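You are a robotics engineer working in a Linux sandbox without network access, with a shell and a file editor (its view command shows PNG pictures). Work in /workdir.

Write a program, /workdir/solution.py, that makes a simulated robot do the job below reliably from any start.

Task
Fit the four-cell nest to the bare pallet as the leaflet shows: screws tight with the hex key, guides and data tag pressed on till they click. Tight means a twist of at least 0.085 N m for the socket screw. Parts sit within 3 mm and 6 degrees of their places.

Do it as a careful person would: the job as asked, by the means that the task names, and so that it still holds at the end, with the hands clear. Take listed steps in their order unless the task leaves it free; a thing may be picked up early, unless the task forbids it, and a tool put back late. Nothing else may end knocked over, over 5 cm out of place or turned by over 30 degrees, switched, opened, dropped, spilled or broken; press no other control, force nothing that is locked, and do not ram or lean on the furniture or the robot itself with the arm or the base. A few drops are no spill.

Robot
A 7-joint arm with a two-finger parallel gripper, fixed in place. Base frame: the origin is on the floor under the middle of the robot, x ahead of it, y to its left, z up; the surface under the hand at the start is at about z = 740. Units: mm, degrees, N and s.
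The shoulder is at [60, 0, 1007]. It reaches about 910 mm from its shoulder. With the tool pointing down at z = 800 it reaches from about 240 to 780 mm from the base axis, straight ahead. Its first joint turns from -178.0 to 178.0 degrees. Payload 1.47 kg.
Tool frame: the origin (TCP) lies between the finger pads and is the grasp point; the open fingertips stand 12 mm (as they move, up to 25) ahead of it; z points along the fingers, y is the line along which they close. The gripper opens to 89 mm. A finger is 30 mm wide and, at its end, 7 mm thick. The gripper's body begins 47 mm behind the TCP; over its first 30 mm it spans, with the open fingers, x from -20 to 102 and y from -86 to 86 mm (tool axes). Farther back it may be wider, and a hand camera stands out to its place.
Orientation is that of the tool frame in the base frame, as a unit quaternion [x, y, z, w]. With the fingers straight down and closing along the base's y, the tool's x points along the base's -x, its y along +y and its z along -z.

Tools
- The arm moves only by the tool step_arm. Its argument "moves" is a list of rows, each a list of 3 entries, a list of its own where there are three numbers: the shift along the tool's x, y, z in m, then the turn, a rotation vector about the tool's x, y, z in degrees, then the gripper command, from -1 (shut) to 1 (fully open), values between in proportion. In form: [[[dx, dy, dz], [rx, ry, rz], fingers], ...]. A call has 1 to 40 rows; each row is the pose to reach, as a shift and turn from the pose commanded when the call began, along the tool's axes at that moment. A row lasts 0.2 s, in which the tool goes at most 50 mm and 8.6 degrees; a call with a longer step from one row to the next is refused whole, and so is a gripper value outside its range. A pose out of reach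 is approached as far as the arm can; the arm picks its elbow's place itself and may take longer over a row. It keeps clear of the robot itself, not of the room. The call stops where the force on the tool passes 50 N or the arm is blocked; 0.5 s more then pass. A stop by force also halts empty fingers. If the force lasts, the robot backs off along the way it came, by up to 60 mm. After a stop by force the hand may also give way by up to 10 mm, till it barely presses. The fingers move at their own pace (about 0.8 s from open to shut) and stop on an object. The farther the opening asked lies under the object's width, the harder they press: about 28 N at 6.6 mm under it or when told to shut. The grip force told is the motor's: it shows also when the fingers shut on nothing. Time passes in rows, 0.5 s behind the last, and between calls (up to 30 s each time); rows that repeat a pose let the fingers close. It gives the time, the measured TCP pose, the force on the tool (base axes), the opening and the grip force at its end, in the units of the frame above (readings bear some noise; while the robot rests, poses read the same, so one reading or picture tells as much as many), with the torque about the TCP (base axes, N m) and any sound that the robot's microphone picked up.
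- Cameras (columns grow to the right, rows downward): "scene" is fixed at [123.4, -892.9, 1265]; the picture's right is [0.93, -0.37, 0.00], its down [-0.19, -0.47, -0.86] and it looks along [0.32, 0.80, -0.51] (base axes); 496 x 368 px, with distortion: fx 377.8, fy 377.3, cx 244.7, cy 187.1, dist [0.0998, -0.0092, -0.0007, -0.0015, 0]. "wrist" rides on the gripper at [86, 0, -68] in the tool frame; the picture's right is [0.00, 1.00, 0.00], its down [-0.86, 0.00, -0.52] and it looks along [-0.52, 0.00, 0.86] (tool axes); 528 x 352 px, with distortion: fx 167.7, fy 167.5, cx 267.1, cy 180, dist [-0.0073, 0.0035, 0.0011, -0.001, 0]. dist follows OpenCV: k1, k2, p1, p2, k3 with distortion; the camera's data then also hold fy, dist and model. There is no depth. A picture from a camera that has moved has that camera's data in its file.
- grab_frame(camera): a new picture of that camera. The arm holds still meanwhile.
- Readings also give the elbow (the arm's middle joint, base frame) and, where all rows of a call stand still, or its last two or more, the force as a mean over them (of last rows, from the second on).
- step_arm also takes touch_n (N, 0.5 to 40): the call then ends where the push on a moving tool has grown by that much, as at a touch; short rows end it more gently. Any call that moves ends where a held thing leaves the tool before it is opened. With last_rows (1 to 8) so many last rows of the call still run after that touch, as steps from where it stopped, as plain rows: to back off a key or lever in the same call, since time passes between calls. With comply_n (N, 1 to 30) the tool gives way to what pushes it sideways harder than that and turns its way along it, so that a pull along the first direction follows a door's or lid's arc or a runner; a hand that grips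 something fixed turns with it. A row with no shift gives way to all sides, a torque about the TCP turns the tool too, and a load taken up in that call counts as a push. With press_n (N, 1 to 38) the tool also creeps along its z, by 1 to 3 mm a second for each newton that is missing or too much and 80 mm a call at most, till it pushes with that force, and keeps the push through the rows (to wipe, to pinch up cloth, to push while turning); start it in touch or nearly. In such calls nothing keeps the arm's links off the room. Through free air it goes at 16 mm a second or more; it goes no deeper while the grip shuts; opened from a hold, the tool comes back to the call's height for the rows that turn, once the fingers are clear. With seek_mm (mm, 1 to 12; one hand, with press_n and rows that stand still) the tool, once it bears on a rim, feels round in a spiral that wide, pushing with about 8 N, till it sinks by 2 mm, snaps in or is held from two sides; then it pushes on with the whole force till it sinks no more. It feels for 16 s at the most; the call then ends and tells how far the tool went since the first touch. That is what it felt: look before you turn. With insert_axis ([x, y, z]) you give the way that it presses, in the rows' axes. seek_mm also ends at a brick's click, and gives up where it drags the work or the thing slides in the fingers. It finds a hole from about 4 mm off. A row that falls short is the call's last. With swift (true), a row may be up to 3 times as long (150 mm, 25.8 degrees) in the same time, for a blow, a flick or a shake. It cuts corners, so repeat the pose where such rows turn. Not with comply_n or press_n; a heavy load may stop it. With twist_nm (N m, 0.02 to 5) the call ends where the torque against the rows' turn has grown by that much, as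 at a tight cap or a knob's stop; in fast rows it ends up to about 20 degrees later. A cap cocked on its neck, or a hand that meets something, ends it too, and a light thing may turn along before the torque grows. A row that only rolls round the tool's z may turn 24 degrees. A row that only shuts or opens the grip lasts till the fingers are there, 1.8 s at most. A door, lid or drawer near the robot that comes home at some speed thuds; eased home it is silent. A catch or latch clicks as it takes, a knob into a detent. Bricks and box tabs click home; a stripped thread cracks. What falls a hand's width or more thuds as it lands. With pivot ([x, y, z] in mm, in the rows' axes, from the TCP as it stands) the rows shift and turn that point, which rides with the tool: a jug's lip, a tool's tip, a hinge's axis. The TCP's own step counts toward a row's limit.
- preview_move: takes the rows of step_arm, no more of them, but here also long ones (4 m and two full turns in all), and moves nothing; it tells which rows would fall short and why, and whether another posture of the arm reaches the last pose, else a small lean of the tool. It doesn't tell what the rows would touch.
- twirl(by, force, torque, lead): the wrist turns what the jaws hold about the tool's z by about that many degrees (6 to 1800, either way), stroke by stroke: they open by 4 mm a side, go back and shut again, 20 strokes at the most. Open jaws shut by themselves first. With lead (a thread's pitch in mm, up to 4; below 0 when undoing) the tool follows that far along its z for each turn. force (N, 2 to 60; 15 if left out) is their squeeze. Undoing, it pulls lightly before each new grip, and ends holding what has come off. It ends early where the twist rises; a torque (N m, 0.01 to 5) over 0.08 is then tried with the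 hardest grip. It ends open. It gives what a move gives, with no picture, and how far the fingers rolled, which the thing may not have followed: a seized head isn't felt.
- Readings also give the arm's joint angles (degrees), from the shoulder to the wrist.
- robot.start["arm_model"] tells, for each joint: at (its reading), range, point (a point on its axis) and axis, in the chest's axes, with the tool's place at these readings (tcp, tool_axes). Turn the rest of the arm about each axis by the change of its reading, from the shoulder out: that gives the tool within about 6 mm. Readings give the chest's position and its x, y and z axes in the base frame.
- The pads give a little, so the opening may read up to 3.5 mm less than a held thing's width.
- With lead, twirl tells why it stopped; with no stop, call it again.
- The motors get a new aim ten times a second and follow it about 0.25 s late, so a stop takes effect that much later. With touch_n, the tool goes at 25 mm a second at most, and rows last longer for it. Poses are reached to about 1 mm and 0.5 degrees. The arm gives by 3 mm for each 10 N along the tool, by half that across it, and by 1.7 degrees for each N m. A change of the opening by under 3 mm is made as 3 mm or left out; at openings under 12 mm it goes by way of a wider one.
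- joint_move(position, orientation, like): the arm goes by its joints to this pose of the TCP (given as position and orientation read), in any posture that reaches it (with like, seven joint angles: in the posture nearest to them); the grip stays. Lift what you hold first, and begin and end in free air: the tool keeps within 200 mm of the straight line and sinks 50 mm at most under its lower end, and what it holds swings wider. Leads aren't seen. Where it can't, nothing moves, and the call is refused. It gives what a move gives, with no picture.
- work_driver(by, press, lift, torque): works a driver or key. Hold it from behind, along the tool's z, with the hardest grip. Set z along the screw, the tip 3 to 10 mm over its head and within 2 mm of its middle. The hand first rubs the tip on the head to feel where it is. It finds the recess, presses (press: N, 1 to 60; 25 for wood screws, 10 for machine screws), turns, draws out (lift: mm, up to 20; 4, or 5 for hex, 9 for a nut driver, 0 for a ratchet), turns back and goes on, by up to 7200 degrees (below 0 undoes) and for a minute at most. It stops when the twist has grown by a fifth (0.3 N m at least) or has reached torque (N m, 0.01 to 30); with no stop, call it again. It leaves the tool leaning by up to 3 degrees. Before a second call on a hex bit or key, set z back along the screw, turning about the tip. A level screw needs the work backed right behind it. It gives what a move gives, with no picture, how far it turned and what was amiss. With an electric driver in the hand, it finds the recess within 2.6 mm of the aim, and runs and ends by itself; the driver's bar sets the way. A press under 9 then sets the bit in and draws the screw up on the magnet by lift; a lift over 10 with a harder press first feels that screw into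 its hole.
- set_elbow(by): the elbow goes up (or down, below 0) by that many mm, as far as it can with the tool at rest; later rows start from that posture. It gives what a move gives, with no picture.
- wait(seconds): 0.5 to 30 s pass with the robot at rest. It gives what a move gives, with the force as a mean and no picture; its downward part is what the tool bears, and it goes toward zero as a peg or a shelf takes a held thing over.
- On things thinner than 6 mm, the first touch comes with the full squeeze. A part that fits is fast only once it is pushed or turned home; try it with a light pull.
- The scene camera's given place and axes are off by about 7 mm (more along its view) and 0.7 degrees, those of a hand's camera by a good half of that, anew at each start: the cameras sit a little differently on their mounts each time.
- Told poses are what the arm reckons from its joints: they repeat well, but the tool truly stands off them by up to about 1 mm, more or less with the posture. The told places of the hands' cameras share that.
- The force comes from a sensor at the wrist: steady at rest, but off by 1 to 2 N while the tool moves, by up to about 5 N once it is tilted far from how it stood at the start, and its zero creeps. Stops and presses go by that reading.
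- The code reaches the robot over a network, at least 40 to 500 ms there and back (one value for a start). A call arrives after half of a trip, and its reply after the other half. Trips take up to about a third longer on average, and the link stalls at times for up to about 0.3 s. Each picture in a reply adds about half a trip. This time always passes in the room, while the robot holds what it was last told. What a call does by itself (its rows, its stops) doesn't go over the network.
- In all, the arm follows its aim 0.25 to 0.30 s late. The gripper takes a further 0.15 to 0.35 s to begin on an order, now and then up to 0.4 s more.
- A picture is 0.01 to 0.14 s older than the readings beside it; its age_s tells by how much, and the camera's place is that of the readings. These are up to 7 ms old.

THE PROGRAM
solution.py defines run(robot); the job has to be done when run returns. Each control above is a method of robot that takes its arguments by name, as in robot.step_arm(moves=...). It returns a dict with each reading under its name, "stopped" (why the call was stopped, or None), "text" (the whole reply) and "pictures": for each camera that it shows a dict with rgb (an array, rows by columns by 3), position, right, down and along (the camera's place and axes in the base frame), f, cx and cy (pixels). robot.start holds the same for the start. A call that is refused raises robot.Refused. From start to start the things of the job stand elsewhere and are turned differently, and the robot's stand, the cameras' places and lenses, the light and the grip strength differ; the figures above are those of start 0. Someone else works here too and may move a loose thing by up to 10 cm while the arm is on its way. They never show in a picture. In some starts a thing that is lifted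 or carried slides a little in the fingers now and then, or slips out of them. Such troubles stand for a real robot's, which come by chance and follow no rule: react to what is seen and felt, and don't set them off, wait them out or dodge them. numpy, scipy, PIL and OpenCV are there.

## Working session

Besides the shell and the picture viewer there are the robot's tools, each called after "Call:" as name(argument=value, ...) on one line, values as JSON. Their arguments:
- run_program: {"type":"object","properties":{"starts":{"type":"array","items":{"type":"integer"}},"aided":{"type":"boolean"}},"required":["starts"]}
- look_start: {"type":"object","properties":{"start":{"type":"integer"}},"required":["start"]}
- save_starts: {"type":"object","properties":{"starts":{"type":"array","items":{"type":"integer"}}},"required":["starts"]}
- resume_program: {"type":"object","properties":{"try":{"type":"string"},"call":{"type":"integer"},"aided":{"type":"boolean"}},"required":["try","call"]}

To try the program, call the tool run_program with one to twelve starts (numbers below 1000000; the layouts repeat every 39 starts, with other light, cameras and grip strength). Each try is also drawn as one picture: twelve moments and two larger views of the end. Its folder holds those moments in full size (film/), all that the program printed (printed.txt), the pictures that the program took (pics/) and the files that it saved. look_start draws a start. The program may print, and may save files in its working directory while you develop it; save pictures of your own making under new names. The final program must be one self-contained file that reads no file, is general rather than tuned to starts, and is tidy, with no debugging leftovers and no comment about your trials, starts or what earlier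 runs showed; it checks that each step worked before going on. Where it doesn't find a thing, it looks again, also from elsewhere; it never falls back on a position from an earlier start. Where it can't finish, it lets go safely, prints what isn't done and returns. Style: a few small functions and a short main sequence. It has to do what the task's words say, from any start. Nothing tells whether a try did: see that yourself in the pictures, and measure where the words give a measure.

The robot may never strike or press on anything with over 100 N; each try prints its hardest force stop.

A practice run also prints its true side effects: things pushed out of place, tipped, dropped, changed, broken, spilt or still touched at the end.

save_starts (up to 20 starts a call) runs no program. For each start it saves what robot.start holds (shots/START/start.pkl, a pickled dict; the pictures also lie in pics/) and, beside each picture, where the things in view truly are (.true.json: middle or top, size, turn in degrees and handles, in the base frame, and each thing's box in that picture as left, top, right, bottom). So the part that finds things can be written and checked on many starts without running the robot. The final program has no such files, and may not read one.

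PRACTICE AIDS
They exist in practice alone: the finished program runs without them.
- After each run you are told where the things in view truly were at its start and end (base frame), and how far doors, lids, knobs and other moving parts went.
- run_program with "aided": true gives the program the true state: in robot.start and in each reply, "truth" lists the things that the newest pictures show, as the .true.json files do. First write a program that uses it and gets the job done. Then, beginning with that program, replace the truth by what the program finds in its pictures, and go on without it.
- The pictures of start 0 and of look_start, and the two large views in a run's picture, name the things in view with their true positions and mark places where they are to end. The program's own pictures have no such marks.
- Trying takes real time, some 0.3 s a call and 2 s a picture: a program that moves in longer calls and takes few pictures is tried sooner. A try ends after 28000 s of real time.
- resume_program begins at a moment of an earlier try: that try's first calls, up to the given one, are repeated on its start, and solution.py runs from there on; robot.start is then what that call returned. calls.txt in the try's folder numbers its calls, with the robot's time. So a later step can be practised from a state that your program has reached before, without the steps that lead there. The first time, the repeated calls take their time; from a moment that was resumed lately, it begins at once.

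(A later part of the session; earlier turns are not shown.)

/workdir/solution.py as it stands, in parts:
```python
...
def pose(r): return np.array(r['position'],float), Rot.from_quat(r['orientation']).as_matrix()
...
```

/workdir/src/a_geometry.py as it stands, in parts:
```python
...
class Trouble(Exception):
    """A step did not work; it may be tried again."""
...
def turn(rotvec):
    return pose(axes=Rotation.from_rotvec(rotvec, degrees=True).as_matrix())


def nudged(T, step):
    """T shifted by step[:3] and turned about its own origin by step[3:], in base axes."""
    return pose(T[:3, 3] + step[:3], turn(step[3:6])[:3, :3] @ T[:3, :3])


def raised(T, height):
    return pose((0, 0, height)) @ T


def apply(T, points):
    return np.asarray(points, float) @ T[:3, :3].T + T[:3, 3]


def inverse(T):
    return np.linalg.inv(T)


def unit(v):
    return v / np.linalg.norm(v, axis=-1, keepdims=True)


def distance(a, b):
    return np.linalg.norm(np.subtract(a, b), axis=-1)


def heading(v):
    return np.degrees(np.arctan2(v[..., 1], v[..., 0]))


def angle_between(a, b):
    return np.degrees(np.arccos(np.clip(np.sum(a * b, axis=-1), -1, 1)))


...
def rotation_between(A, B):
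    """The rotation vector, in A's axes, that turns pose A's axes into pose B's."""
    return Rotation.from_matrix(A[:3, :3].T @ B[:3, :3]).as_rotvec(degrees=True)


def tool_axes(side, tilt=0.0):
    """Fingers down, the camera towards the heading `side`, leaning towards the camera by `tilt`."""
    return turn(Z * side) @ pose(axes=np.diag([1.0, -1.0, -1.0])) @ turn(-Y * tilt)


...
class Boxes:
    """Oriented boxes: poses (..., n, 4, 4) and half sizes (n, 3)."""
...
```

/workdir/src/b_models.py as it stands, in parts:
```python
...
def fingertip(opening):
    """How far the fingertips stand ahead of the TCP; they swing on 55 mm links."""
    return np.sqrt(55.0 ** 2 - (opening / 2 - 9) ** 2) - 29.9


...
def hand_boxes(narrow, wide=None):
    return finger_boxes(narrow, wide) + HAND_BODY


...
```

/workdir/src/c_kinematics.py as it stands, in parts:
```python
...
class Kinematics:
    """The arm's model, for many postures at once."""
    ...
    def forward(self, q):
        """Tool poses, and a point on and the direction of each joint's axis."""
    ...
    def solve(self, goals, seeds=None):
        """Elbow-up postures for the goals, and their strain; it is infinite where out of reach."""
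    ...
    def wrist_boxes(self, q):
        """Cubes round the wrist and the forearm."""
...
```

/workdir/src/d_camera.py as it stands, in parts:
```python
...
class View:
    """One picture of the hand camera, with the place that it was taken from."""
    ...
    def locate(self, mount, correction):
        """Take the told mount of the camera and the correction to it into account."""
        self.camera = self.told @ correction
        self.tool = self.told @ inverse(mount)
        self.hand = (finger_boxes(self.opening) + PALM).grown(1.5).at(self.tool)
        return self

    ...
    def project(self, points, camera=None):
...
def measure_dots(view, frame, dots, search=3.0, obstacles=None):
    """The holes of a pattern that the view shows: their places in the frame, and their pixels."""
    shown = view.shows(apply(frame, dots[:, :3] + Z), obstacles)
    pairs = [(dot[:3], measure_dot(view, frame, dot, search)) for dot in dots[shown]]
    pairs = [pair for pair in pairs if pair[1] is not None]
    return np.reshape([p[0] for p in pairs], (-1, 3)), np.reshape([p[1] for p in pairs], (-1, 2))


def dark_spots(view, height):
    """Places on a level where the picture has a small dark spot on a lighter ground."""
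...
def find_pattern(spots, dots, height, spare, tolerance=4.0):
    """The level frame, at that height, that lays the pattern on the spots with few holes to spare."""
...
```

```bash
cd /workdir/src; cat > f_arm.py <<'E'
# ---------------------------------------------------------------- moving the arm

class Dropped(Trouble):
    """The held thing has left the fingers."""


class Arm:
    """The robot, moved by poses in the base frame."""

    def __init__(self, robot):
        self.robot = robot
        self.model = Kinematics(robot.start)
        self.take(robot.start)
        self.aim = self.tool
        self.opening = FULL_OPENING
        self.load = None
        self.mount = inverse(self.tool) @ View(robot.start['pictures']['wrist'], self.width).told
        self.correction = np.eye(4)

    def take(self, reply):
        self.tool = pose(reply['position'], Rotation.from_quat(reply['orientation']).as_matrix())
        self.joints = np.array(reply['joint angles'], float)
        self.width = reply['width']
        self.force = np.array(reply['wrist_force'], float)
        self.text = reply['text']
        return reply['stopped']

    def call(self, control, **arguments):
        """Run one of the robot's controls; returns why it stopped, or None."""
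        try:
            stopped = self.take(getattr(self.robot, control)(**arguments))
        except self.robot.Refused as refusal:
            raise Trouble(f'{control} was refused: {refusal}') from None
        if stopped:
            self.aim = self.tool
        if self.load is not None and self.width < self.load.width - 4.5:
            self.load = None
            raise Dropped('it slipped out of the fingers')
        return stopped

    def row(self, goal):
        return [(apply(inverse(self.aim), goal[:3, 3]) / 1000).tolist(), rotation_between(self.aim, goal).tolist(),
                float(np.clip(2 * self.opening / FULL_OPENING - 1, -1, 1))]

    def rows(self, goals, stride):
        rows, last = [], self.aim
        for goal in goals:
            spin = rotation_between(last, goal)
            count = int(max(distance(goal[:3, 3], last[:3, 3]) / stride, np.linalg.norm(spin) / 8)) + 1
            for part in np.arange(1, count + 1) / count:
                place = last[:3, 3] + part * (goal[:3, 3] - last[:3, 3])
                rows.append(self.row(pose(place, (last @ turn(spin * part))[:3, :3])))
            last = goal
        return rows

    def can_move(self, *goals):
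        return 'would fall short' not in self.robot.preview_move(moves=self.rows(goals, 40))['text']

    def move(self, *goals, stride=40.0, touch=None):
        """Go through the goals on straight lines. Returns False where it stopped at a touch."""
        rows = self.rows(goals, stride)
        self.aim = goals[-1]
        stopped = self.call('step_arm', moves=rows, **({'touch_n': touch} if touch else {}))
        if stopped and 'as much as was asked' not in stopped:
            raise Trouble(f'the arm stopped: {stopped}')
        return not stopped

    def rise(self, height, stride=40.0):
        self.move(raised(self.aim, height), stride=stride)

    def grip(self, opening):
        self.opening = opening
        self.call('step_arm', moves=[self.row(self.aim)])

    def press(self, force, seconds=1.0, seek=None):
        """Push straight down with a force, feeling round for a hole if seek is given."""
        options = {'seek_mm': seek} if seek else {}
        self.call('step_arm', moves=[self.row(self.aim)] * round(seconds * 5), press_n=force,
                  insert_axis=(-Z @ self.aim[:3, :3]).tolist(), **options)
        self.aim = self.tool

    def look(self):
        picture = self.robot.grab_frame(camera='wrist')['pictures']['wrist']
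        return View(picture, self.width).locate(self.mount, self.correction)

    def body(self):
        hand = hand_boxes(self.width)
        return hand if self.load is None else hand + self.load.boxes()

    def clearance(self, q, obstacles):
        """How far hand, load and wrist keep from the obstacles in each posture."""
        return np.minimum(self.body().at(self.model.forward(q)[0]).gap(obstacles),
                          self.model.wrist_boxes(q).gap(obstacles))

    def route(self, joints, obstacles):
        """Postures that lead to the given one, over the obstacles."""
        ends = np.array([self.joints, joints])
        tools = self.model.forward(ends)[0]
        margin = min(18.0, self.clearance(ends, obstacles).min() - 3)
        outwards = (tools[:, :3, 3] - self.model.shoulder) * [1, 1, 0]
        excess = np.linalg.norm(outwards, axis=1) - 430
        heights = (0, 40, 90, 160, 240)
        ways = []
        for lifts in sorted(itertools.product(heights, repeat=2), key=sum):
            if max(lifts) not in [way[0] for way in ways]:
                lift = max(lifts)
                above = tools.copy()
                above[:, :3, 3] += lift * Z - unit(outwards) * np.clip(excess, -lift / 2, lift / 2)[:, None]
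                ways.append((lift, *self.model.solve(above, ends)))
            over = [(q[i], strain[i]) for i in (0, 1) for lift, q, strain in ways if lift == lifts[i] > 0]
            if all(np.isfinite(strain) for _, strain in over):
                stops = [ends[0]] + [q for q, _ in over] + [ends[1]]
                path = np.vstack([np.linspace(a, b, int(np.abs(b - a).max() / 3) + 4) for a, b in zip(stops, stops[1:])])
                if self.clearance(path, obstacles).min() >= margin:
                    return stops[1:]
        raise Trouble('there is no clear way')

    def swing(self, joints, goal=None):
        """Go by the joints, in halves where the tool would swing far out or sink."""
        tools = self.model.forward(np.linspace(self.joints, joints, 13))[0]
        places = tools[:, :3, 3]
        if (distance(places, np.linspace(places[0], places[-1], 13)).max() > 120
                or places[:, 2].min() < places[[0, -1], 2].min() - 30):
            self.swing((self.joints + joints) / 2)
            return self.swing(joints, goal)
        self.aim = tools[-1] if goal is None else goal
        try:
            stopped = self.call('joint_move', position=self.aim[:3, 3].tolist(), like=joints.tolist(),
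                                orientation=Rotation.from_matrix(self.aim[:3, :3]).as_quat().tolist())
        except Trouble:
            self.aim = self.tool
            raise
        if stopped:
            raise Trouble(f'the arm stopped: {stopped}')

    def travel(self, goal, obstacles, joints=None):
        if joints is None:
            (joints,), (strain,) = self.model.solve(goal)
            if not np.isfinite(strain):
                raise Trouble('the pose is out of reach')
        *over, _ = self.route(joints, obstacles)
        for stop in over:
            self.swing(stop)
        self.swing(joints, goal)


E
cat > g_station.py <<'E'
# ---------------------------------------------------------------- the station: where it is, and looking at it

# Where the camera stands (x, y, z) and what it looks at (x, y), in the pallet's frame.
CALIBRATION_VIEWS = [((150, -110, 170), (150, -30)), ((60, 0, 150), (130, 0)),
                     ((150, 80, 150), (150, 10)), ((230, 0, 190), (140, 0))]
SURVEY_VIEWS = [((40, -200, 260), (30, -110)), ((250, -200, 230), (240, -120)), ((430, -160, 230), (410, -80)),
                ((400, 170, 230), (390, 90)), ((245, 120, 200), (245, 50)), ((0, 170, 240), (0, 90)),
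                ((-380, 120, 270), (-380, 20)), ((-300, -200, 270), (-320, -110))]


class Station:
    """The fixed things on the bench."""

    def __init__(self, arm):
        self.arm = arm
        self.pallet = self.rack = self.leaflet = None
        x, y, _ = arm.model.shoulder
        self.robot_boxes = Boxes.of((x - 70, x + 70, y - 70, y + 70, 600, 1080))

    @property
    def bench_top(self):
        return self.pallet[2, 3] - PALLET_HEIGHT

    def supports(self):
        """Everything fixed that a part can lie on."""
        boxes = (PALLET_BODY + Boxes.of((-1000, 1500, -260, 800, -100, -PALLET_HEIGHT))).at(self.pallet)
        return boxes if self.rack is None else boxes + RACK_BODY.at(self.rack)

    def obstacles(self):
        if self.pallet is None:
            return self.robot_boxes + Boxes.of((-2000, 2000, -2000, 2000, 0, BENCH_TOP + 200))
        beyond = Boxes.of((-900, -680, -400, 800, -30, 800), (600, 1500, -260, 800, -30, 110), (-900, 900, 560, 800, -30, 800))
        if self.leaflet is None:
            leaflet = Boxes.of((-330, 330, 0, 100, 0, 330)).at(self.pallet @ pose((0, 135, -30)) @ turn(-X * 25))
        else:
            leaflet = LEAFLET_BOXES.at(self.leaflet)
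        return self.robot_boxes + self.supports() + (PALLET_PINS + beyond).at(self.pallet) + leaflet

    def view_from(self, eye, target, obstacles):
        """Bring the camera as near to eye as the arm can, looking at target, and take a picture."""
        arm = self.arm
        inwards = unit((arm.model.shoulder - eye) * [1, 1, 0])
        options = list(itertools.product(range(0, 360, 20), (0, -20, -38), (0, 50, 110, 180, -50)))
        tools = np.array([tool_axes(side, tilt) for side, tilt, _ in options])
        _, tilts, pulls = np.array(options).T
        eyes = eye + pulls[:, None] * inwards
        tools[:, :3, 3] = eyes - tools[:, :3, :3] @ arm.mount[:3, 3]
        sight = np.einsum('ni,nij->nj', unit(target - eyes), (tools @ arm.mount)[:, :3, :3])
        off_centre = angle_between(sight, unit(Z - 0.25 * Y))
        q, strain = arm.model.solve(tools)
        cost = (strain + off_centre / 12 + np.abs(pulls) / 40 + np.abs(tilts) / 60
                + np.abs(q - arm.joints).max(1) / 200)
        usable = np.isfinite(cost) & (off_centre < 35) & (sight[:, 1] < 0.1)
        usable[usable] = arm.clearance(q[usable], obstacles) > 18 if usable.any() else False
        for i in [i for i in np.argsort(cost) if usable[i]][:3]:
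            try:
                arm.travel(tools[i], obstacles, q[i])
                return arm.look()
            except Dropped:
                raise
            except Trouble as trouble:
                print('another viewpoint is needed:', trouble)
        raise Trouble('there is no viewpoint')

    def views_from(self, viewpoints, obstacles):
        """Pictures from those of the viewpoints, given in the pallet's frame, that the arm can get to."""
        views = []
        for eye, target in viewpoints:
            try:
                views.append(self.view_from(apply(self.pallet, eye), apply(self.pallet, (*target, -20)), obstacles))
                views[-1].read_tool = self.arm.tool
            except Trouble as trouble:
                print('a viewpoint is left out:', trouble)
        return views

    def search_pallet(self):
        """Find the pallet's pattern of holes, looking round the bench as far as needed."""
        view, level = self.arm.look(), BENCH_TOP + PALLET_HEIGHT
        for reach, bearing in itertools.product((520, 380), (0, 45, -45, 22, -22, 75, -75)):
            self.pallet = find_pattern(dark_spots(view, level), PALLET_DOTS, level, spare=1)
            if self.pallet is not None:
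                return
            target = apply(turn(Z * bearing), (reach, 0, level))
            view = self.view_from(apply(turn(Z * bearing), (reach + 40, 0, level + 350)), target, self.obstacles())
        raise Trouble('the pallet is not to be seen')

    def search_rack(self, views):
        for view in views:
            spots = dark_spots(view, self.bench_top + RACK_DOTS[0, 2])
            spots = spots[np.abs(apply(inverse(self.pallet), spots)[:, :2] / [225, 125]).max(1) > 1]
            self.rack = find_pattern(spots, RACK_DOTS, self.bench_top, spare=0, tolerance=2.5)
            if self.rack is not None:
                return

    def feel_pallet(self):
        """The height of the pallet's top under the fingertips, or None where they met something else."""
        arm = self.arm
        spot = self.pallet @ pose((150, -85, fingertip(0))) @ tool_axes(90)
        arm.opening = 0
        arm.travel(raised(spot, 60), self.obstacles())
        arm.grip(0)
        arm.move(raised(spot, 12))
        touched = not arm.move(raised(spot, -8), stride=2, touch=2.5)
        height = arm.tool[2, 3] - fingertip(0)
        arm.opening = FULL_OPENING
        arm.move(raised(spot, 90))
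        return height if touched and abs(height - self.pallet[2, 3]) < 5 else None

    def calibrate(self, views, felt_height):
        """Fit the camera's error and the poses of pallet and rack to the holes seen in the views."""
        arm = self.arm
        mounts = np.array([inverse(view.read_tool) @ view.told for view in views])
        arm.mount = pose(np.median(mounts[:, :3, 3], 0), Rotation.from_matrix(mounts[:, :3, :3]).mean().as_matrix())
        for search in (7.0, 3.0):
            patterns = [(self.pallet, PALLET_DOTS)] + ([] if self.rack is None else [(self.rack, RACK_DOTS)])
            seen = [(view, i, *measure_dots(view, *pattern, search)) for view in views for i, pattern in enumerate(patterns)]

            def placed(x):
                frames = [nudged(frame, np.r_[x[7 + 3 * i:9 + 3 * i], x[6], 0, 0, x[9 + 3 * i]])
                          for i, (frame, _) in enumerate(patterns)]
                return arm.correction @ nudged(np.eye(4), x[:6]), frames

            def misfit(x):
                correction, frames = placed(x)
                errors = [(view.project(apply(frames[i], points), view.told @ correction) - pixels).ravel()
                          for view, i, points, pixels in seen]
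                height = [] if felt_height is None else [20 * (frames[0][2, 3] - felt_height)]
                return np.concatenate(errors + [height, 0.01 * x])

            start = np.zeros(13)
            start[6] = 0 if felt_height is None else felt_height - self.pallet[2, 3]
            fit = least_squares(misfit, start, loss='soft_l1', f_scale=0.3, x_scale='jac')
            arm.correction, frames = placed(fit.x)
            self.pallet, self.rack = frames[0], frames[1] if self.rack is not None else None
            for view in views:
                view.locate(arm.mount, arm.correction)
        if sum(len(points) for *_, points, _ in seen) < 14 or np.median(np.abs(fit.fun)) > 0.5:
            raise Trouble('the camera could not be calibrated')


E
cd ..; cat > dev_hooks.py <<'E'
# ================= DEV HOOKS
import pickle, time as _time, builtins as _b, sys as _sys
np.set_printoptions(precision=2,suppress=True,linewidth=220)
_LOG=open('log.txt','w'); DEV={'views':0,'truth':{},'t':0.0,'calls':0}
def print(*a): _b.print(f"[{DEV['calls']} {DEV['t']:.0f}s]",*a,file=_LOG,flush=True)
_STD=('time_s','position','orientation','wrist_force','moment','width','grasp_force','joint angles','elbow','chest position','chest axes',"joints allow a turn about the tool's z of",'mean force')
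class Spy:
    def __init__(s,robot): s.r=robot; s.start=robot.start; s.Refused=robot.Refused; s.note(robot.start)
    def note(s,r):
        if 'time_s' in r: DEV['t']=r['time_s']
        if r.get('truth'):
            DEV['last_truth']=r['truth']
            for t in r['truth']: DEV['truth'][(t['name'],tuple(t['centre']))]=t
    def __getattr__(s,n):
        f=getattr(s.r,n)
        def g(**k):
            r=f(**k); s.note(r); DEV['calls']+=1
            if n not in('grab_frame',):
                extra=[x.split('; the commanded')[0].replace('the force on the tool changed by as much as was asked','touch') for x in r['text'].split('\n') if x.split(':')[0] not in _STD and x!='every row is in reach']
                if extra or DEV.get('verbose'): print('    ',n,{a:b for a,b in k.items() if a in('touch_n','press_n','seek_mm','by','torque')},r.get('position'),'F',r.get('wrist_force'),'w',r.get('width'),extra)
            return r
        return g
_look=Arm.look
def _dev_look(self):
    v=_look(self); v.index=DEV['views']; DEV['views']+=1
    pickle.dump(dict(rgb=v.rgb.astype(np.uint8),told=v.told,focal=v.focal,centre=v.centre,distortion=v.distortion,opening=v.opening,mount=self.mount,correction=self.correction,read_tool=self.tool,truth=DEV.get('last_truth'),call=DEV['calls'],joints=self.joints),open(f'view{v.index:03d}.pkl','wb'))
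    return v
Arm.look=_dev_look
E
cat > exp_survey.py <<'E'
def run(robot):
    robot=Spy(robot); arm=Arm(robot); st=Station(arm)
    st.search_pallet(); print('pallet',st.pallet[:3,3],heading(st.pallet[:3,0]))
    n0=DEV['views']
    key=Boxes.of((230,600,-200,200,-30,85)).at(st.pallet)
    views=st.views_from(CALIBRATION_VIEWS,st.obstacles()+key)
    st.calibrate(views,None); print('cal',st.pallet[:3,3],heading(st.pallet[:3,0]),arm.correction[:3,3],rotation_between(np.eye(4),arm.correction))
    h=st.feel_pallet(); print('felt',h)
    views+=st.views_from(SURVEY_VIEWS,st.obstacles()+key)
    st.search_rack(views); print('rack',None if st.rack is None else (inverse(st.pallet)@st.rack)[:3,3])
    st.calibrate(views,h); print('cal',st.pallet[:3,3],heading(st.pallet[:3,0]),arm.correction[:3,3],rotation_between(np.eye(4),arm.correction),arm.mount[:3,3], 'rack',None if st.rack is None else (inverse(st.pallet)@st.rack)[:3,3])
    pickle.dump(dict(pallet=st.pallet,rack=st.rack,mount=arm.mount,correction=arm.correction,first=n0,truth=list(DEV['truth'].values()),start={k:v for k,v in robot.start.items() if k!='pictures'}),open('state.pkl','wb'))
E
cat > build.sh <<'E'
#!/bin/bash
# build.sh [exp file]  -> dev build ; build.sh final -> clean build
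cd /workdir
if [ "$1" = final ]; then cat src/[a-z]_*.py > solution.py
else cat src/[a-z]_*.py dev_hooks.py $@ > solution.py; fi
python3 -m py_compile solution.py && wc -l solution.py
E
chmod +x build.sh; ./build.sh exp_survey.py
```

```text
720 solution.py
```

Call:
run_program(starts=[4,9], aided=true)

```text
start 4: the program crashed; ended at 23 s after 14 calls; force stops 0; side effects: none; picture: runs/008_start4/film.png
truly, at the start (base frame, mm): nest rail middle [106.0, 660.0, 751.0], turned 46.0 degrees; stop post middle [396.0, 172.0, 756.0], turned 43.0 degrees; stop post middle [389.0, 212.0, 756.0], turned -145.0 degrees; nest rail middle [37.0, 747.0, 751.0], turned 27.0 degrees; stop post middle [432.0, 114.0, 756.0], turned -80.0 degrees; stop post middle [470.0, 87.0, 756.0], turned 43.0 degrees; coding peg middle [711.0, 198.0, 759.0], turned 126.0 degrees; side guide middle [142.0, 460.0, 749.0], turned 0.0 degrees; socket screw middle [455.0, 140.0, 744.0], turned -138.0 degrees; socket screw middle [459.0, 240.0, 746.0], turned 59.0 degrees; side guide middle [299.0, 273.0, 749.0], turned 71.0 degrees; socket screw middle [551.0, 192.0, 748.0], turned 43.0 degrees; socket screw middle [754.0, 379.0, 744.0], turned -67.0 degrees; data tag middle [52.0, 501.0, 748.0], turned 146.0 degrees; bare pallet middle [344.0, 493.0, 761.0], turned -45.0 degrees
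truly, at the end (base frame, mm): nest rail middle [106.0, 660.0, 751.0], turned 46.0 degrees; stop post middle [396.0, 172.0, 756.0], turned 43.0 degrees; stop post middle [389.0, 212.0, 756.0], turned -145.0 degrees; nest rail middle [37.0, 747.0, 751.0], turned 27.0 degrees; stop post middle [432.0, 114.0, 756.0], turned -80.0 degrees; stop post middle [470.0, 87.0, 756.0], turned 43.0 degrees; coding peg middle [711.0, 198.0, 759.0], turned 126.0 degrees; side guide middle [142.0, 460.0, 749.0], turned 0.0 degrees; socket screw middle [455.0, 140.0, 744.0], turned -138.0 degrees; socket screw middle [459.0, 240.0, 746.0], turned 59.0 degrees; side guide middle [299.0, 273.0, 749.0], turned 71.0 degrees; socket screw middle [551.0, 192.0, 748.0], turned 43.0 degrees; socket screw middle [754.0, 379.0, 744.0], turned -67.0 degrees; data tag middle [52.0, 501.0, 748.0], turned 146.0 degrees; bare pallet middle [344.0, 493.0, 761.0], turned -45.0 degrees; hex key middle [641.0, 238.0, 796.0], turned 45.0 degrees
Traceback (most recent call last):
  File "solution.py", line 715, in run
    st.calibrate(views,None); print('cal',st.pallet[:3,3],heading(st.pallet[:3,0]),arm.correction[:3,3],rotation_between(np.eye(4),arm.correction))
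    ~~~~~~~~~~~~^^^^^^^^^^^^
  File "solution.py", line 678, in calibrate
    raise Trouble('the camera could not be calibrated')
<run_path>.Trouble: the camera could not be calibrated

start 9: the program ran to its end; ended at 51 s after 36 calls; force stops 0; side effects: none; picture: runs/008_start9/film.png
truly, at the start (base frame, mm): nest rail middle [101.0, 523.0, 751.0], turned -138.0 degrees; stop post middle [639.0, 337.0, 756.0], turned -91.0 degrees; stop post middle [661.0, -10.0, 748.0], turned 44.0 degrees; nest rail middle [136.0, 728.0, 751.0], turned 9.0 degrees; stop post middle [420.0, 90.0, 756.0], turned 127.0 degrees; stop post middle [743.0, 150.0, 756.0], turned 114.0 degrees; coding peg middle [777.0, 176.0, 759.0], turned -67.0 degrees; side guide middle [291.0, 231.0, 760.0], turned -66.0 degrees; socket screw middle [665.0, 276.0, 744.0], turned -29.0 degrees; socket screw middle [492.0, 37.0, 744.0], turned -42.0 degrees; side guide middle [353.0, 144.0, 749.0], turned 38.0 degrees; socket screw middle [442.0, 58.0, 744.0], turned 178.0 degrees; socket screw middle [594.0, 92.0, 748.0], turned 144.0 degrees; data tag middle [163.0, 359.0, 748.0], turned -64.0 degrees; hex key middle [677.0, 132.0, 796.0], turned 45.0 degrees
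truly, at the end (base frame, mm): nest rail middle [101.0, 523.0, 751.0], turned -138.0 degrees; stop post middle [661.0, -10.0, 748.0], turned 44.0 degrees; nest rail middle [136.0, 728.0, 751.0], turned 9.0 degrees; stop post middle [420.0, 90.0, 756.0], turned 127.0 degrees; stop post middle [743.0, 150.0, 756.0], turned 114.0 degrees; coding peg middle [777.0, 176.0, 759.0], turned -67.0 degrees; side guide middle [291.0, 231.0, 760.0], turned -66.0 degrees; socket screw middle [492.0, 37.0, 744.0], turned -42.0 degrees; side guide middle [353.0, 144.0, 749.0], turned 38.0 degrees; socket screw middle [442.0, 58.0, 744.0], turned 178.0 degrees; data tag middle [163.0, 359.0, 748.0], turned -64.0 degrees; bare pallet middle [380.0, 387.0, 761.0], turned -45.0 degrees
```

```bash
cd /workdir; for D in $(ls -d runs/*|tail -2); do cut -c1-220 $D/log.txt; done
```

```text
[5 6s] pallet [347.27 485.83 770.  ] -45.159910162963314
[6 6s] pallet [381.11 390.64 770.  ] -45.354210147052385
[15 17s] cal [378.76 386.09 771.19] -44.808144050546304 [ 0.89 -2.01 -3.72] [-0.12  0.41 -0.37]
[19 25s]      step_arm {'touch_n': 2.5} [425.2, 220.3, 794.3] F [-0.3, 0.0, 0.8] w 0.0 ['stopped in row 9: touch']
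[20 27s] felt 769.9413601349978
[36 51s] rack [389.65  30.05 -30.  ]
[36 51s] cal [379.31 386.34 769.95] -45.013393216953524 [ 1.33 -2.67 -2.52] [-0.15  0.31 -0.2 ] [ 86.57   0.2  -68.85] rack [389.67  30.07 -30.  ]
```

```bash
cd /workdir; ls; ls src runs; wc -l src/*
```

```text
__pycache__
build.sh
cal0.pkl
dev_hooks.py
dv.py
exp_base.py
exp_survey.py
lib.py
mont.py
pics
rot.py
runs
shots
solution.py
src
start0
t1.py
t2.py
t3.py
t4.py
t5.py
t6.py
tab.py
tab2.py
up.py
v
runs:
002_start1
004_start0
005_start0
006_start0
007_start0
008_start4
008_start9

src:
a_geometry.py
b_models.py
c_kinematics.py
d_camera.py
f_arm.py
g_station.py
  137 src/a_geometry.py
   60 src/b_models.py
   64 src/c_kinematics.py
  133 src/d_camera.py
  146 src/f_arm.py
  140 src/g_station.py
  680 total
```

```bash
cd /workdir; cat src/a_geometry.py src/b_models.py src/c_kinematics.py
```

```text
"""Fit the four-cell nest to the bare pallet.

The hand camera is calibrated on the pallet's holes and finds the loose parts. Each part is
grasped so that one turn of the hand brings it to its place; where that is not possible it is
first laid down in a better pose. Lengths are in mm, angles in degrees, poses are 4 x 4 matrices
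in the robot's base frame.
"""
import itertools
from dataclasses import dataclass, field

import cv2
import numpy as np
from scipy.optimize import least_squares
from scipy.spatial.transform import Rotation

X, Y, Z = np.eye(3)


class Trouble(Exception):
    """A step did not work; it may be tried again."""


# ---------------------------------------------------------------- geometry

def pose(place=(0, 0, 0), axes=None):
    T = np.eye(4)
    T[:3, 3] = place
    if axes is not None:
        T[:3, :3] = axes
    return T


def turn(rotvec):
    return pose(axes=Rotation.from_rotvec(rotvec, degrees=True).as_matrix())


def nudged(T, step):
    """T shifted by step[:3] and turned about its own origin by step[3:], in base axes."""
    return pose(T[:3, 3] + step[:3], turn(step[3:6])[:3, :3] @ T[:3, :3])


def raised(T, height):
    return pose((0, 0, height)) @ T


def apply(T, points):
    return np.asarray(points, float) @ T[:3, :3].T + T[:3, 3]


def inverse(T):
    return np.linalg.inv(T)


def unit(v):
    return v / np.linalg.norm(v, axis=-1, keepdims=True)


def distance(a, b):
    return np.linalg.norm(np.subtract(a, b), axis=-1)


def heading(v):
    return np.degrees(np.arctan2(v[..., 1], v[..., 0]))


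def angle_between(a, b):
    return np.degrees(np.arccos(np.clip(np.sum(a * b, axis=-1), -1, 1)))


def wrapped(angle):
    return (angle + 180) % 360 - 180


def rotation_between(A, B):
    """The rotation vector, in A's axes, that turns pose A's axes into pose B's."""
    return Rotation.from_matrix(A[:3, :3].T @ B[:3, :3]).as_rotvec(degrees=True)


def tool_axes(side, tilt=0.0):
    """Fingers down, the camera towards the heading `side`, leaning towards the camera by `tilt`."""
    return turn(Z * side) @ pose(axes=np.diag([1.0, -1.0, -1.0])) @ turn(-Y * tilt)


@dataclass
class Boxes:
    """Oriented boxes: poses (..., n, 4, 4) and half sizes (n, 3)."""
    poses: np.ndarray
    halves: np.ndarray

    @staticmethod
    def of(*extents):
        """From (x0, x1, y0, y1, z0, z1) extents."""
        limits = np.array(extents, float).reshape(-1, 3, 2)
        poses = np.array([pose(middle) for middle in limits.mean(2)]).reshape(-1, 4, 4)
        return Boxes(poses, np.abs(limits[..., 1] - limits[..., 0]) / 2)

    def __add__(self, other):
        return Boxes(np.concatenate([self.poses, other.poses]), np.concatenate([self.halves, other.halves]))

    def at(self, T):
        return Boxes(T[..., None, :, :] @ self.poses, self.halves)

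    def grown(self, by):
        return Boxes(self.poses, self.halves + by)

    def gap(self, fixed, enough=30.0):
        """Clearance to the fixed boxes, by separating axes, for each leading index of the poses."""
        lead, count = self.poses.shape[:-3], len(self.halves)
        poses = self.poses.reshape(-1, 4, 4)
        halves = np.tile(self.halves, (len(poses) // count, 1))
        offsets = np.einsum('abj,bjk->abk', poses[:, None, :3, 3] - fixed.poses[:, :3, 3], fixed.poses[:, :3, :3])
        outside = np.linalg.norm(np.maximum(np.abs(offsets) - fixed.halves, 0), axis=2)
        a, b = np.nonzero(outside - np.linalg.norm(halves, axis=1)[:, None] < enough)
        R = fixed.poses[b, :3, :3].transpose(0, 2, 1) @ poses[a, :3, :3]
        t, ha, hb, Q = offsets[a, b], halves[a], fixed.halves[b], np.abs(R)
        gaps = np.maximum((np.abs(t) - hb - np.einsum('nij,nj->ni', Q, ha)).max(1),
                          (np.abs(np.einsum('ni,nij->nj', t, R)) - ha - np.einsum('ni,nij->nj', hb, Q)).max(1))
        for i, j in itertools.product(range(3), repeat=2):
            k, l, m, n = (i + 1) % 3, (i + 2) % 3, (j + 1) % 3, (j + 2) % 3
            apart = (np.abs(t[:, l] * R[:, k, j] - t[:, k] * R[:, l, j]) - hb[:, k] * Q[:, l, j]
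                     - hb[:, l] * Q[:, k, j] - ha[:, m] * Q[:, i, n] - ha[:, n] * Q[:, i, m])
            norm = np.sqrt(np.maximum(1 - R[:, i, j] ** 2, 1e-9))
            gaps = np.where(norm > 0.05, np.maximum(gaps, apart / norm), gaps)
        least = np.full(len(poses) // count, enough)
        np.minimum.at(least, a // count, gaps)
        return least.reshape(lead)

    def ray_hits(self, eye, ends):
        """For each ray from eye to an end: the fraction of its length at which it meets a box."""
        start = np.einsum('bj,bjk->bk', eye - self.poses[:, :3, 3], self.poses[:, :3, :3])
        way = np.einsum('nj,bjk->nbk', ends - eye, self.poses[:, :3, :3])
        way = np.where(np.abs(way) < 1e-9, 1e-9, way)
        one, other = (-self.halves - start) / way, (self.halves - start) / way
        enter, leave = np.minimum(one, other).max(2), np.maximum(one, other).min(2)
        return np.where((enter < leave) & (enter > 0), enter, np.inf).min(1, initial=np.inf)


# ---------------------------------------------------------------- the hand

FULL_OPENING = 88.9
PAD_HALF_WIDTH = 15.2


def fingertip(opening):
    """How far the fingertips stand ahead of the TCP; they swing on 55 mm links."""
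    return np.sqrt(55.0 ** 2 - (opening / 2 - 9) ** 2) - 29.9


def finger_boxes(narrow, wide=None):
    """The room that the fingers take while they move between two openings."""
    wide = narrow if wide is None else wide
    tip = max(fingertip(narrow), fingertip(wide))
    back = min(fingertip(narrow), fingertip(wide))
    extents = []
    for s in (-1, 1):
        extents += [(-PAD_HALF_WIDTH, PAD_HALF_WIDTH, s * narrow / 2, s * (wide / 2 + 7), back - 40, tip),
                    (-11, 11, s * narrow / 2, s * (wide / 2 + 13), back - 40, tip - 8),
                    (-15, 15, s * narrow / 2, s * (wide / 2 + 22), back - 55, tip - 38),
                    (-8, 8, s * 20, s * (wide / 2 + 43), -100, tip - 50)]
    return Boxes.of(*extents)


PALM = Boxes.of((-23, 23, -52, 52, -75, -46), (-31, 31, -52, 52, -115, -75))
HAND_BODY = (PALM + Boxes.of((-39, 39, -52, 52, -150, -115), (-50, 50, -50, 50, -290, -150),
                             (-57, -30, -22, 22, -118, -79))
             + Boxes.of((-13, 13, -20, 20, -13, 13), (-70, 0, -8, 8, -7, 7)).at(pose((89, 0, -80)) @ turn(-Y * 31)))


def hand_boxes(narrow, wide=None):
    return finger_boxes(narrow, wide) + HAND_BODY


# ---------------------------------------------------------------- the station

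# Pallet frame: origin in the middle of its top, x towards the coding holes, the 4 CELLS hole at -y.
BENCH_TOP = 740.0
PALLET_HEIGHT = 30.0
RAIL_HEIGHT = 22.0
SCREW_HOLES = [(108, -45), (-108, -45), (108, 45), (-108, 45)]
POST_HOLES = [(71, 45), (-71, 45), (71, -45), (-71, -45)]
RAIL_PLACES = [(0, 45), (0, -45)]
GUIDE_PLACES = [(0, 85.5), (0, -85.5)]
FOUR_CELL_HOLE = (180, -40)
TAG_STUD = (-180, 0)
PALLET_DOTS = np.array([(x, y, 0, 3) for x, y in SCREW_HOLES] + [(180, y, 0, 4) for y in (-40, 0, 40)], float)
PALLET_BODY = Boxes.of((-219, 219, -120, 120, -30, 0), (-223, 223, -124, 124, -30, -14))
PALLET_PINS = Boxes.of(*[(x - r, x + r, y - r, y + r, 0, top) for x, y, r, top in
                         [(x, y, 4, 12) for x in (-30, 30) for _, y in RAIL_PLACES]
                         + [(x, y, 3, 10) for x in (-18, 18) for _, y in GUIDE_PLACES] + [(*TAG_STUD, 4, 8)]])

# Rack frame: origin on the bench under the key's stand, axes like the pallet's.
RACK_DOTS = np.array([(x, y, 18, r) for x in (-100, -55) for y, r in ((25, 4.2), (-20, 4.2), (-65, 3.1), (-110, 3.1))]
                     + [(0, -100, 18, 4.2)], float)
RACK_BODY = Boxes.of((-130, 40, -140, 60, 0, 4), (-118, -37, -128, 43, 0, 18),
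                     (-15, 15, -115, -85, 0, 18), (-15, 15, -15, 15, 0, 34))


# ---------------------------------------------------------------- kinematics

class Kinematics:
    """The arm's model, for many postures at once."""

    def __init__(self, start):
        model = start['arm_model']
        chest = pose(start['chest position'], np.array(start['chest axes']).T)
        self.zero = np.array(model['at'])
        self.limits = np.array(model['range']) + [4, -4]
        self.points = apply(chest, model['point'])
        self.axes = unit(np.array(model['axis']) @ chest[:3, :3].T)
        self.tool = chest @ pose(model['tcp'], Rotation.from_matrix(np.array(model['tool_axes']).T).as_matrix())
        self.shoulder = self.points[1]

    def forward(self, q):
        """Tool poses, and a point on and the direction of each joint's axis."""
        T = np.tile(np.eye(4), (len(q), 1, 1))
        points, axes = [], []
        for i, (point, axis) in enumerate(zip(self.points, self.axes)):
            points.append(T[:, :3, :3] @ point + T[:, :3, 3])
            axes.append(T[:, :3, :3] @ axis)
            K = np.cross(np.eye(3), axis)
            angle = np.radians(q[:, i] - self.zero[i])[:, None, None]
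            step = np.tile(np.eye(4), (len(q), 1, 1))
            step[:, :3, :3] += np.sin(angle) * K + (1 - np.cos(angle)) * (K @ K)
            step[:, :3, 3] = point - step[:, :3, :3] @ point
            T = T @ step
        return T @ self.tool, np.stack(points, 1), np.stack(axes, 1)

    def solve(self, goals, seeds=None):
        """Elbow-up postures for the goals, and their strain; it is infinite where out of reach."""
        goals = np.reshape(goals, (-1, 4, 4))
        if seeds is None:
            bearing = heading(goals[:, :3, 3] - 200 * goals[:, :3, 2] - self.shoulder)
            seeds = np.tile([0.0, 10, 0, 110, 0, 60, 0], (len(goals), 1))
            seeds[:, 0], seeds[:, 6] = bearing, wrapped(bearing - heading(goals[:, :3, 1]) - 90)
        q = np.array(np.broadcast_to(seeds, (len(goals), 7)))
        for step in range(24):
            tool, points, axes = self.forward(q)
            spin = Rotation.from_matrix(goals[:, :3, :3] @ tool[:, :3, :3].transpose(0, 2, 1)).as_rotvec()
            error = np.hstack([goals[:, :3, 3] - tool[:, :3, 3], 250 * spin])
            J = np.concatenate([np.cross(axes, tool[:, None, :3, 3] - points), 250 * axes], 2).transpose(0, 2, 1)
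            wish = -np.radians(q) * [0, 0, 0.3, 0, 0.05, 0, 0] * (step < 16)
            missing = error - np.einsum('nij,nj->ni', J, wish)
            damped = J @ J.transpose(0, 2, 1) + 100 * np.eye(6)
            change = wish + np.einsum('nij,ni->nj', J, np.linalg.solve(damped, missing[..., None])[..., 0])
            q += np.degrees(change / np.maximum(1, np.abs(change).max(1, keepdims=True) / 0.4))
            q[:, :6] = np.clip(q[:, :6], *self.limits[:6].T)
        q[:, 6] = wrapped(q[:, 6])
        room = np.minimum(q - self.limits[:, 0], self.limits[:, 1] - q).min(1)
        stretch = distance(points[:, 5], self.shoulder)
        strain = np.maximum(0, 1 - room / 20) + np.maximum(0, (stretch - 590) / 40) + np.maximum(0, 1 - np.abs(q[:, 5]) / 15)
        return q, np.where((np.linalg.norm(error, axis=1) < 1) & (room >= 0) & (stretch < 641), strain, np.inf)

    def wrist_boxes(self, q):
        """Cubes round the wrist and the forearm."""
        points = self.forward(q)[1]
        poses = np.tile(np.eye(4), (len(q), 2, 1, 1))
        poses[:, 0, :3, 3] = points[:, 5]
        poses[:, 1, :3, 3] = 0.65 * points[:, 5] + 0.35 * points[:, 3]
        return Boxes(poses, np.full((2, 3), 55.0))
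```

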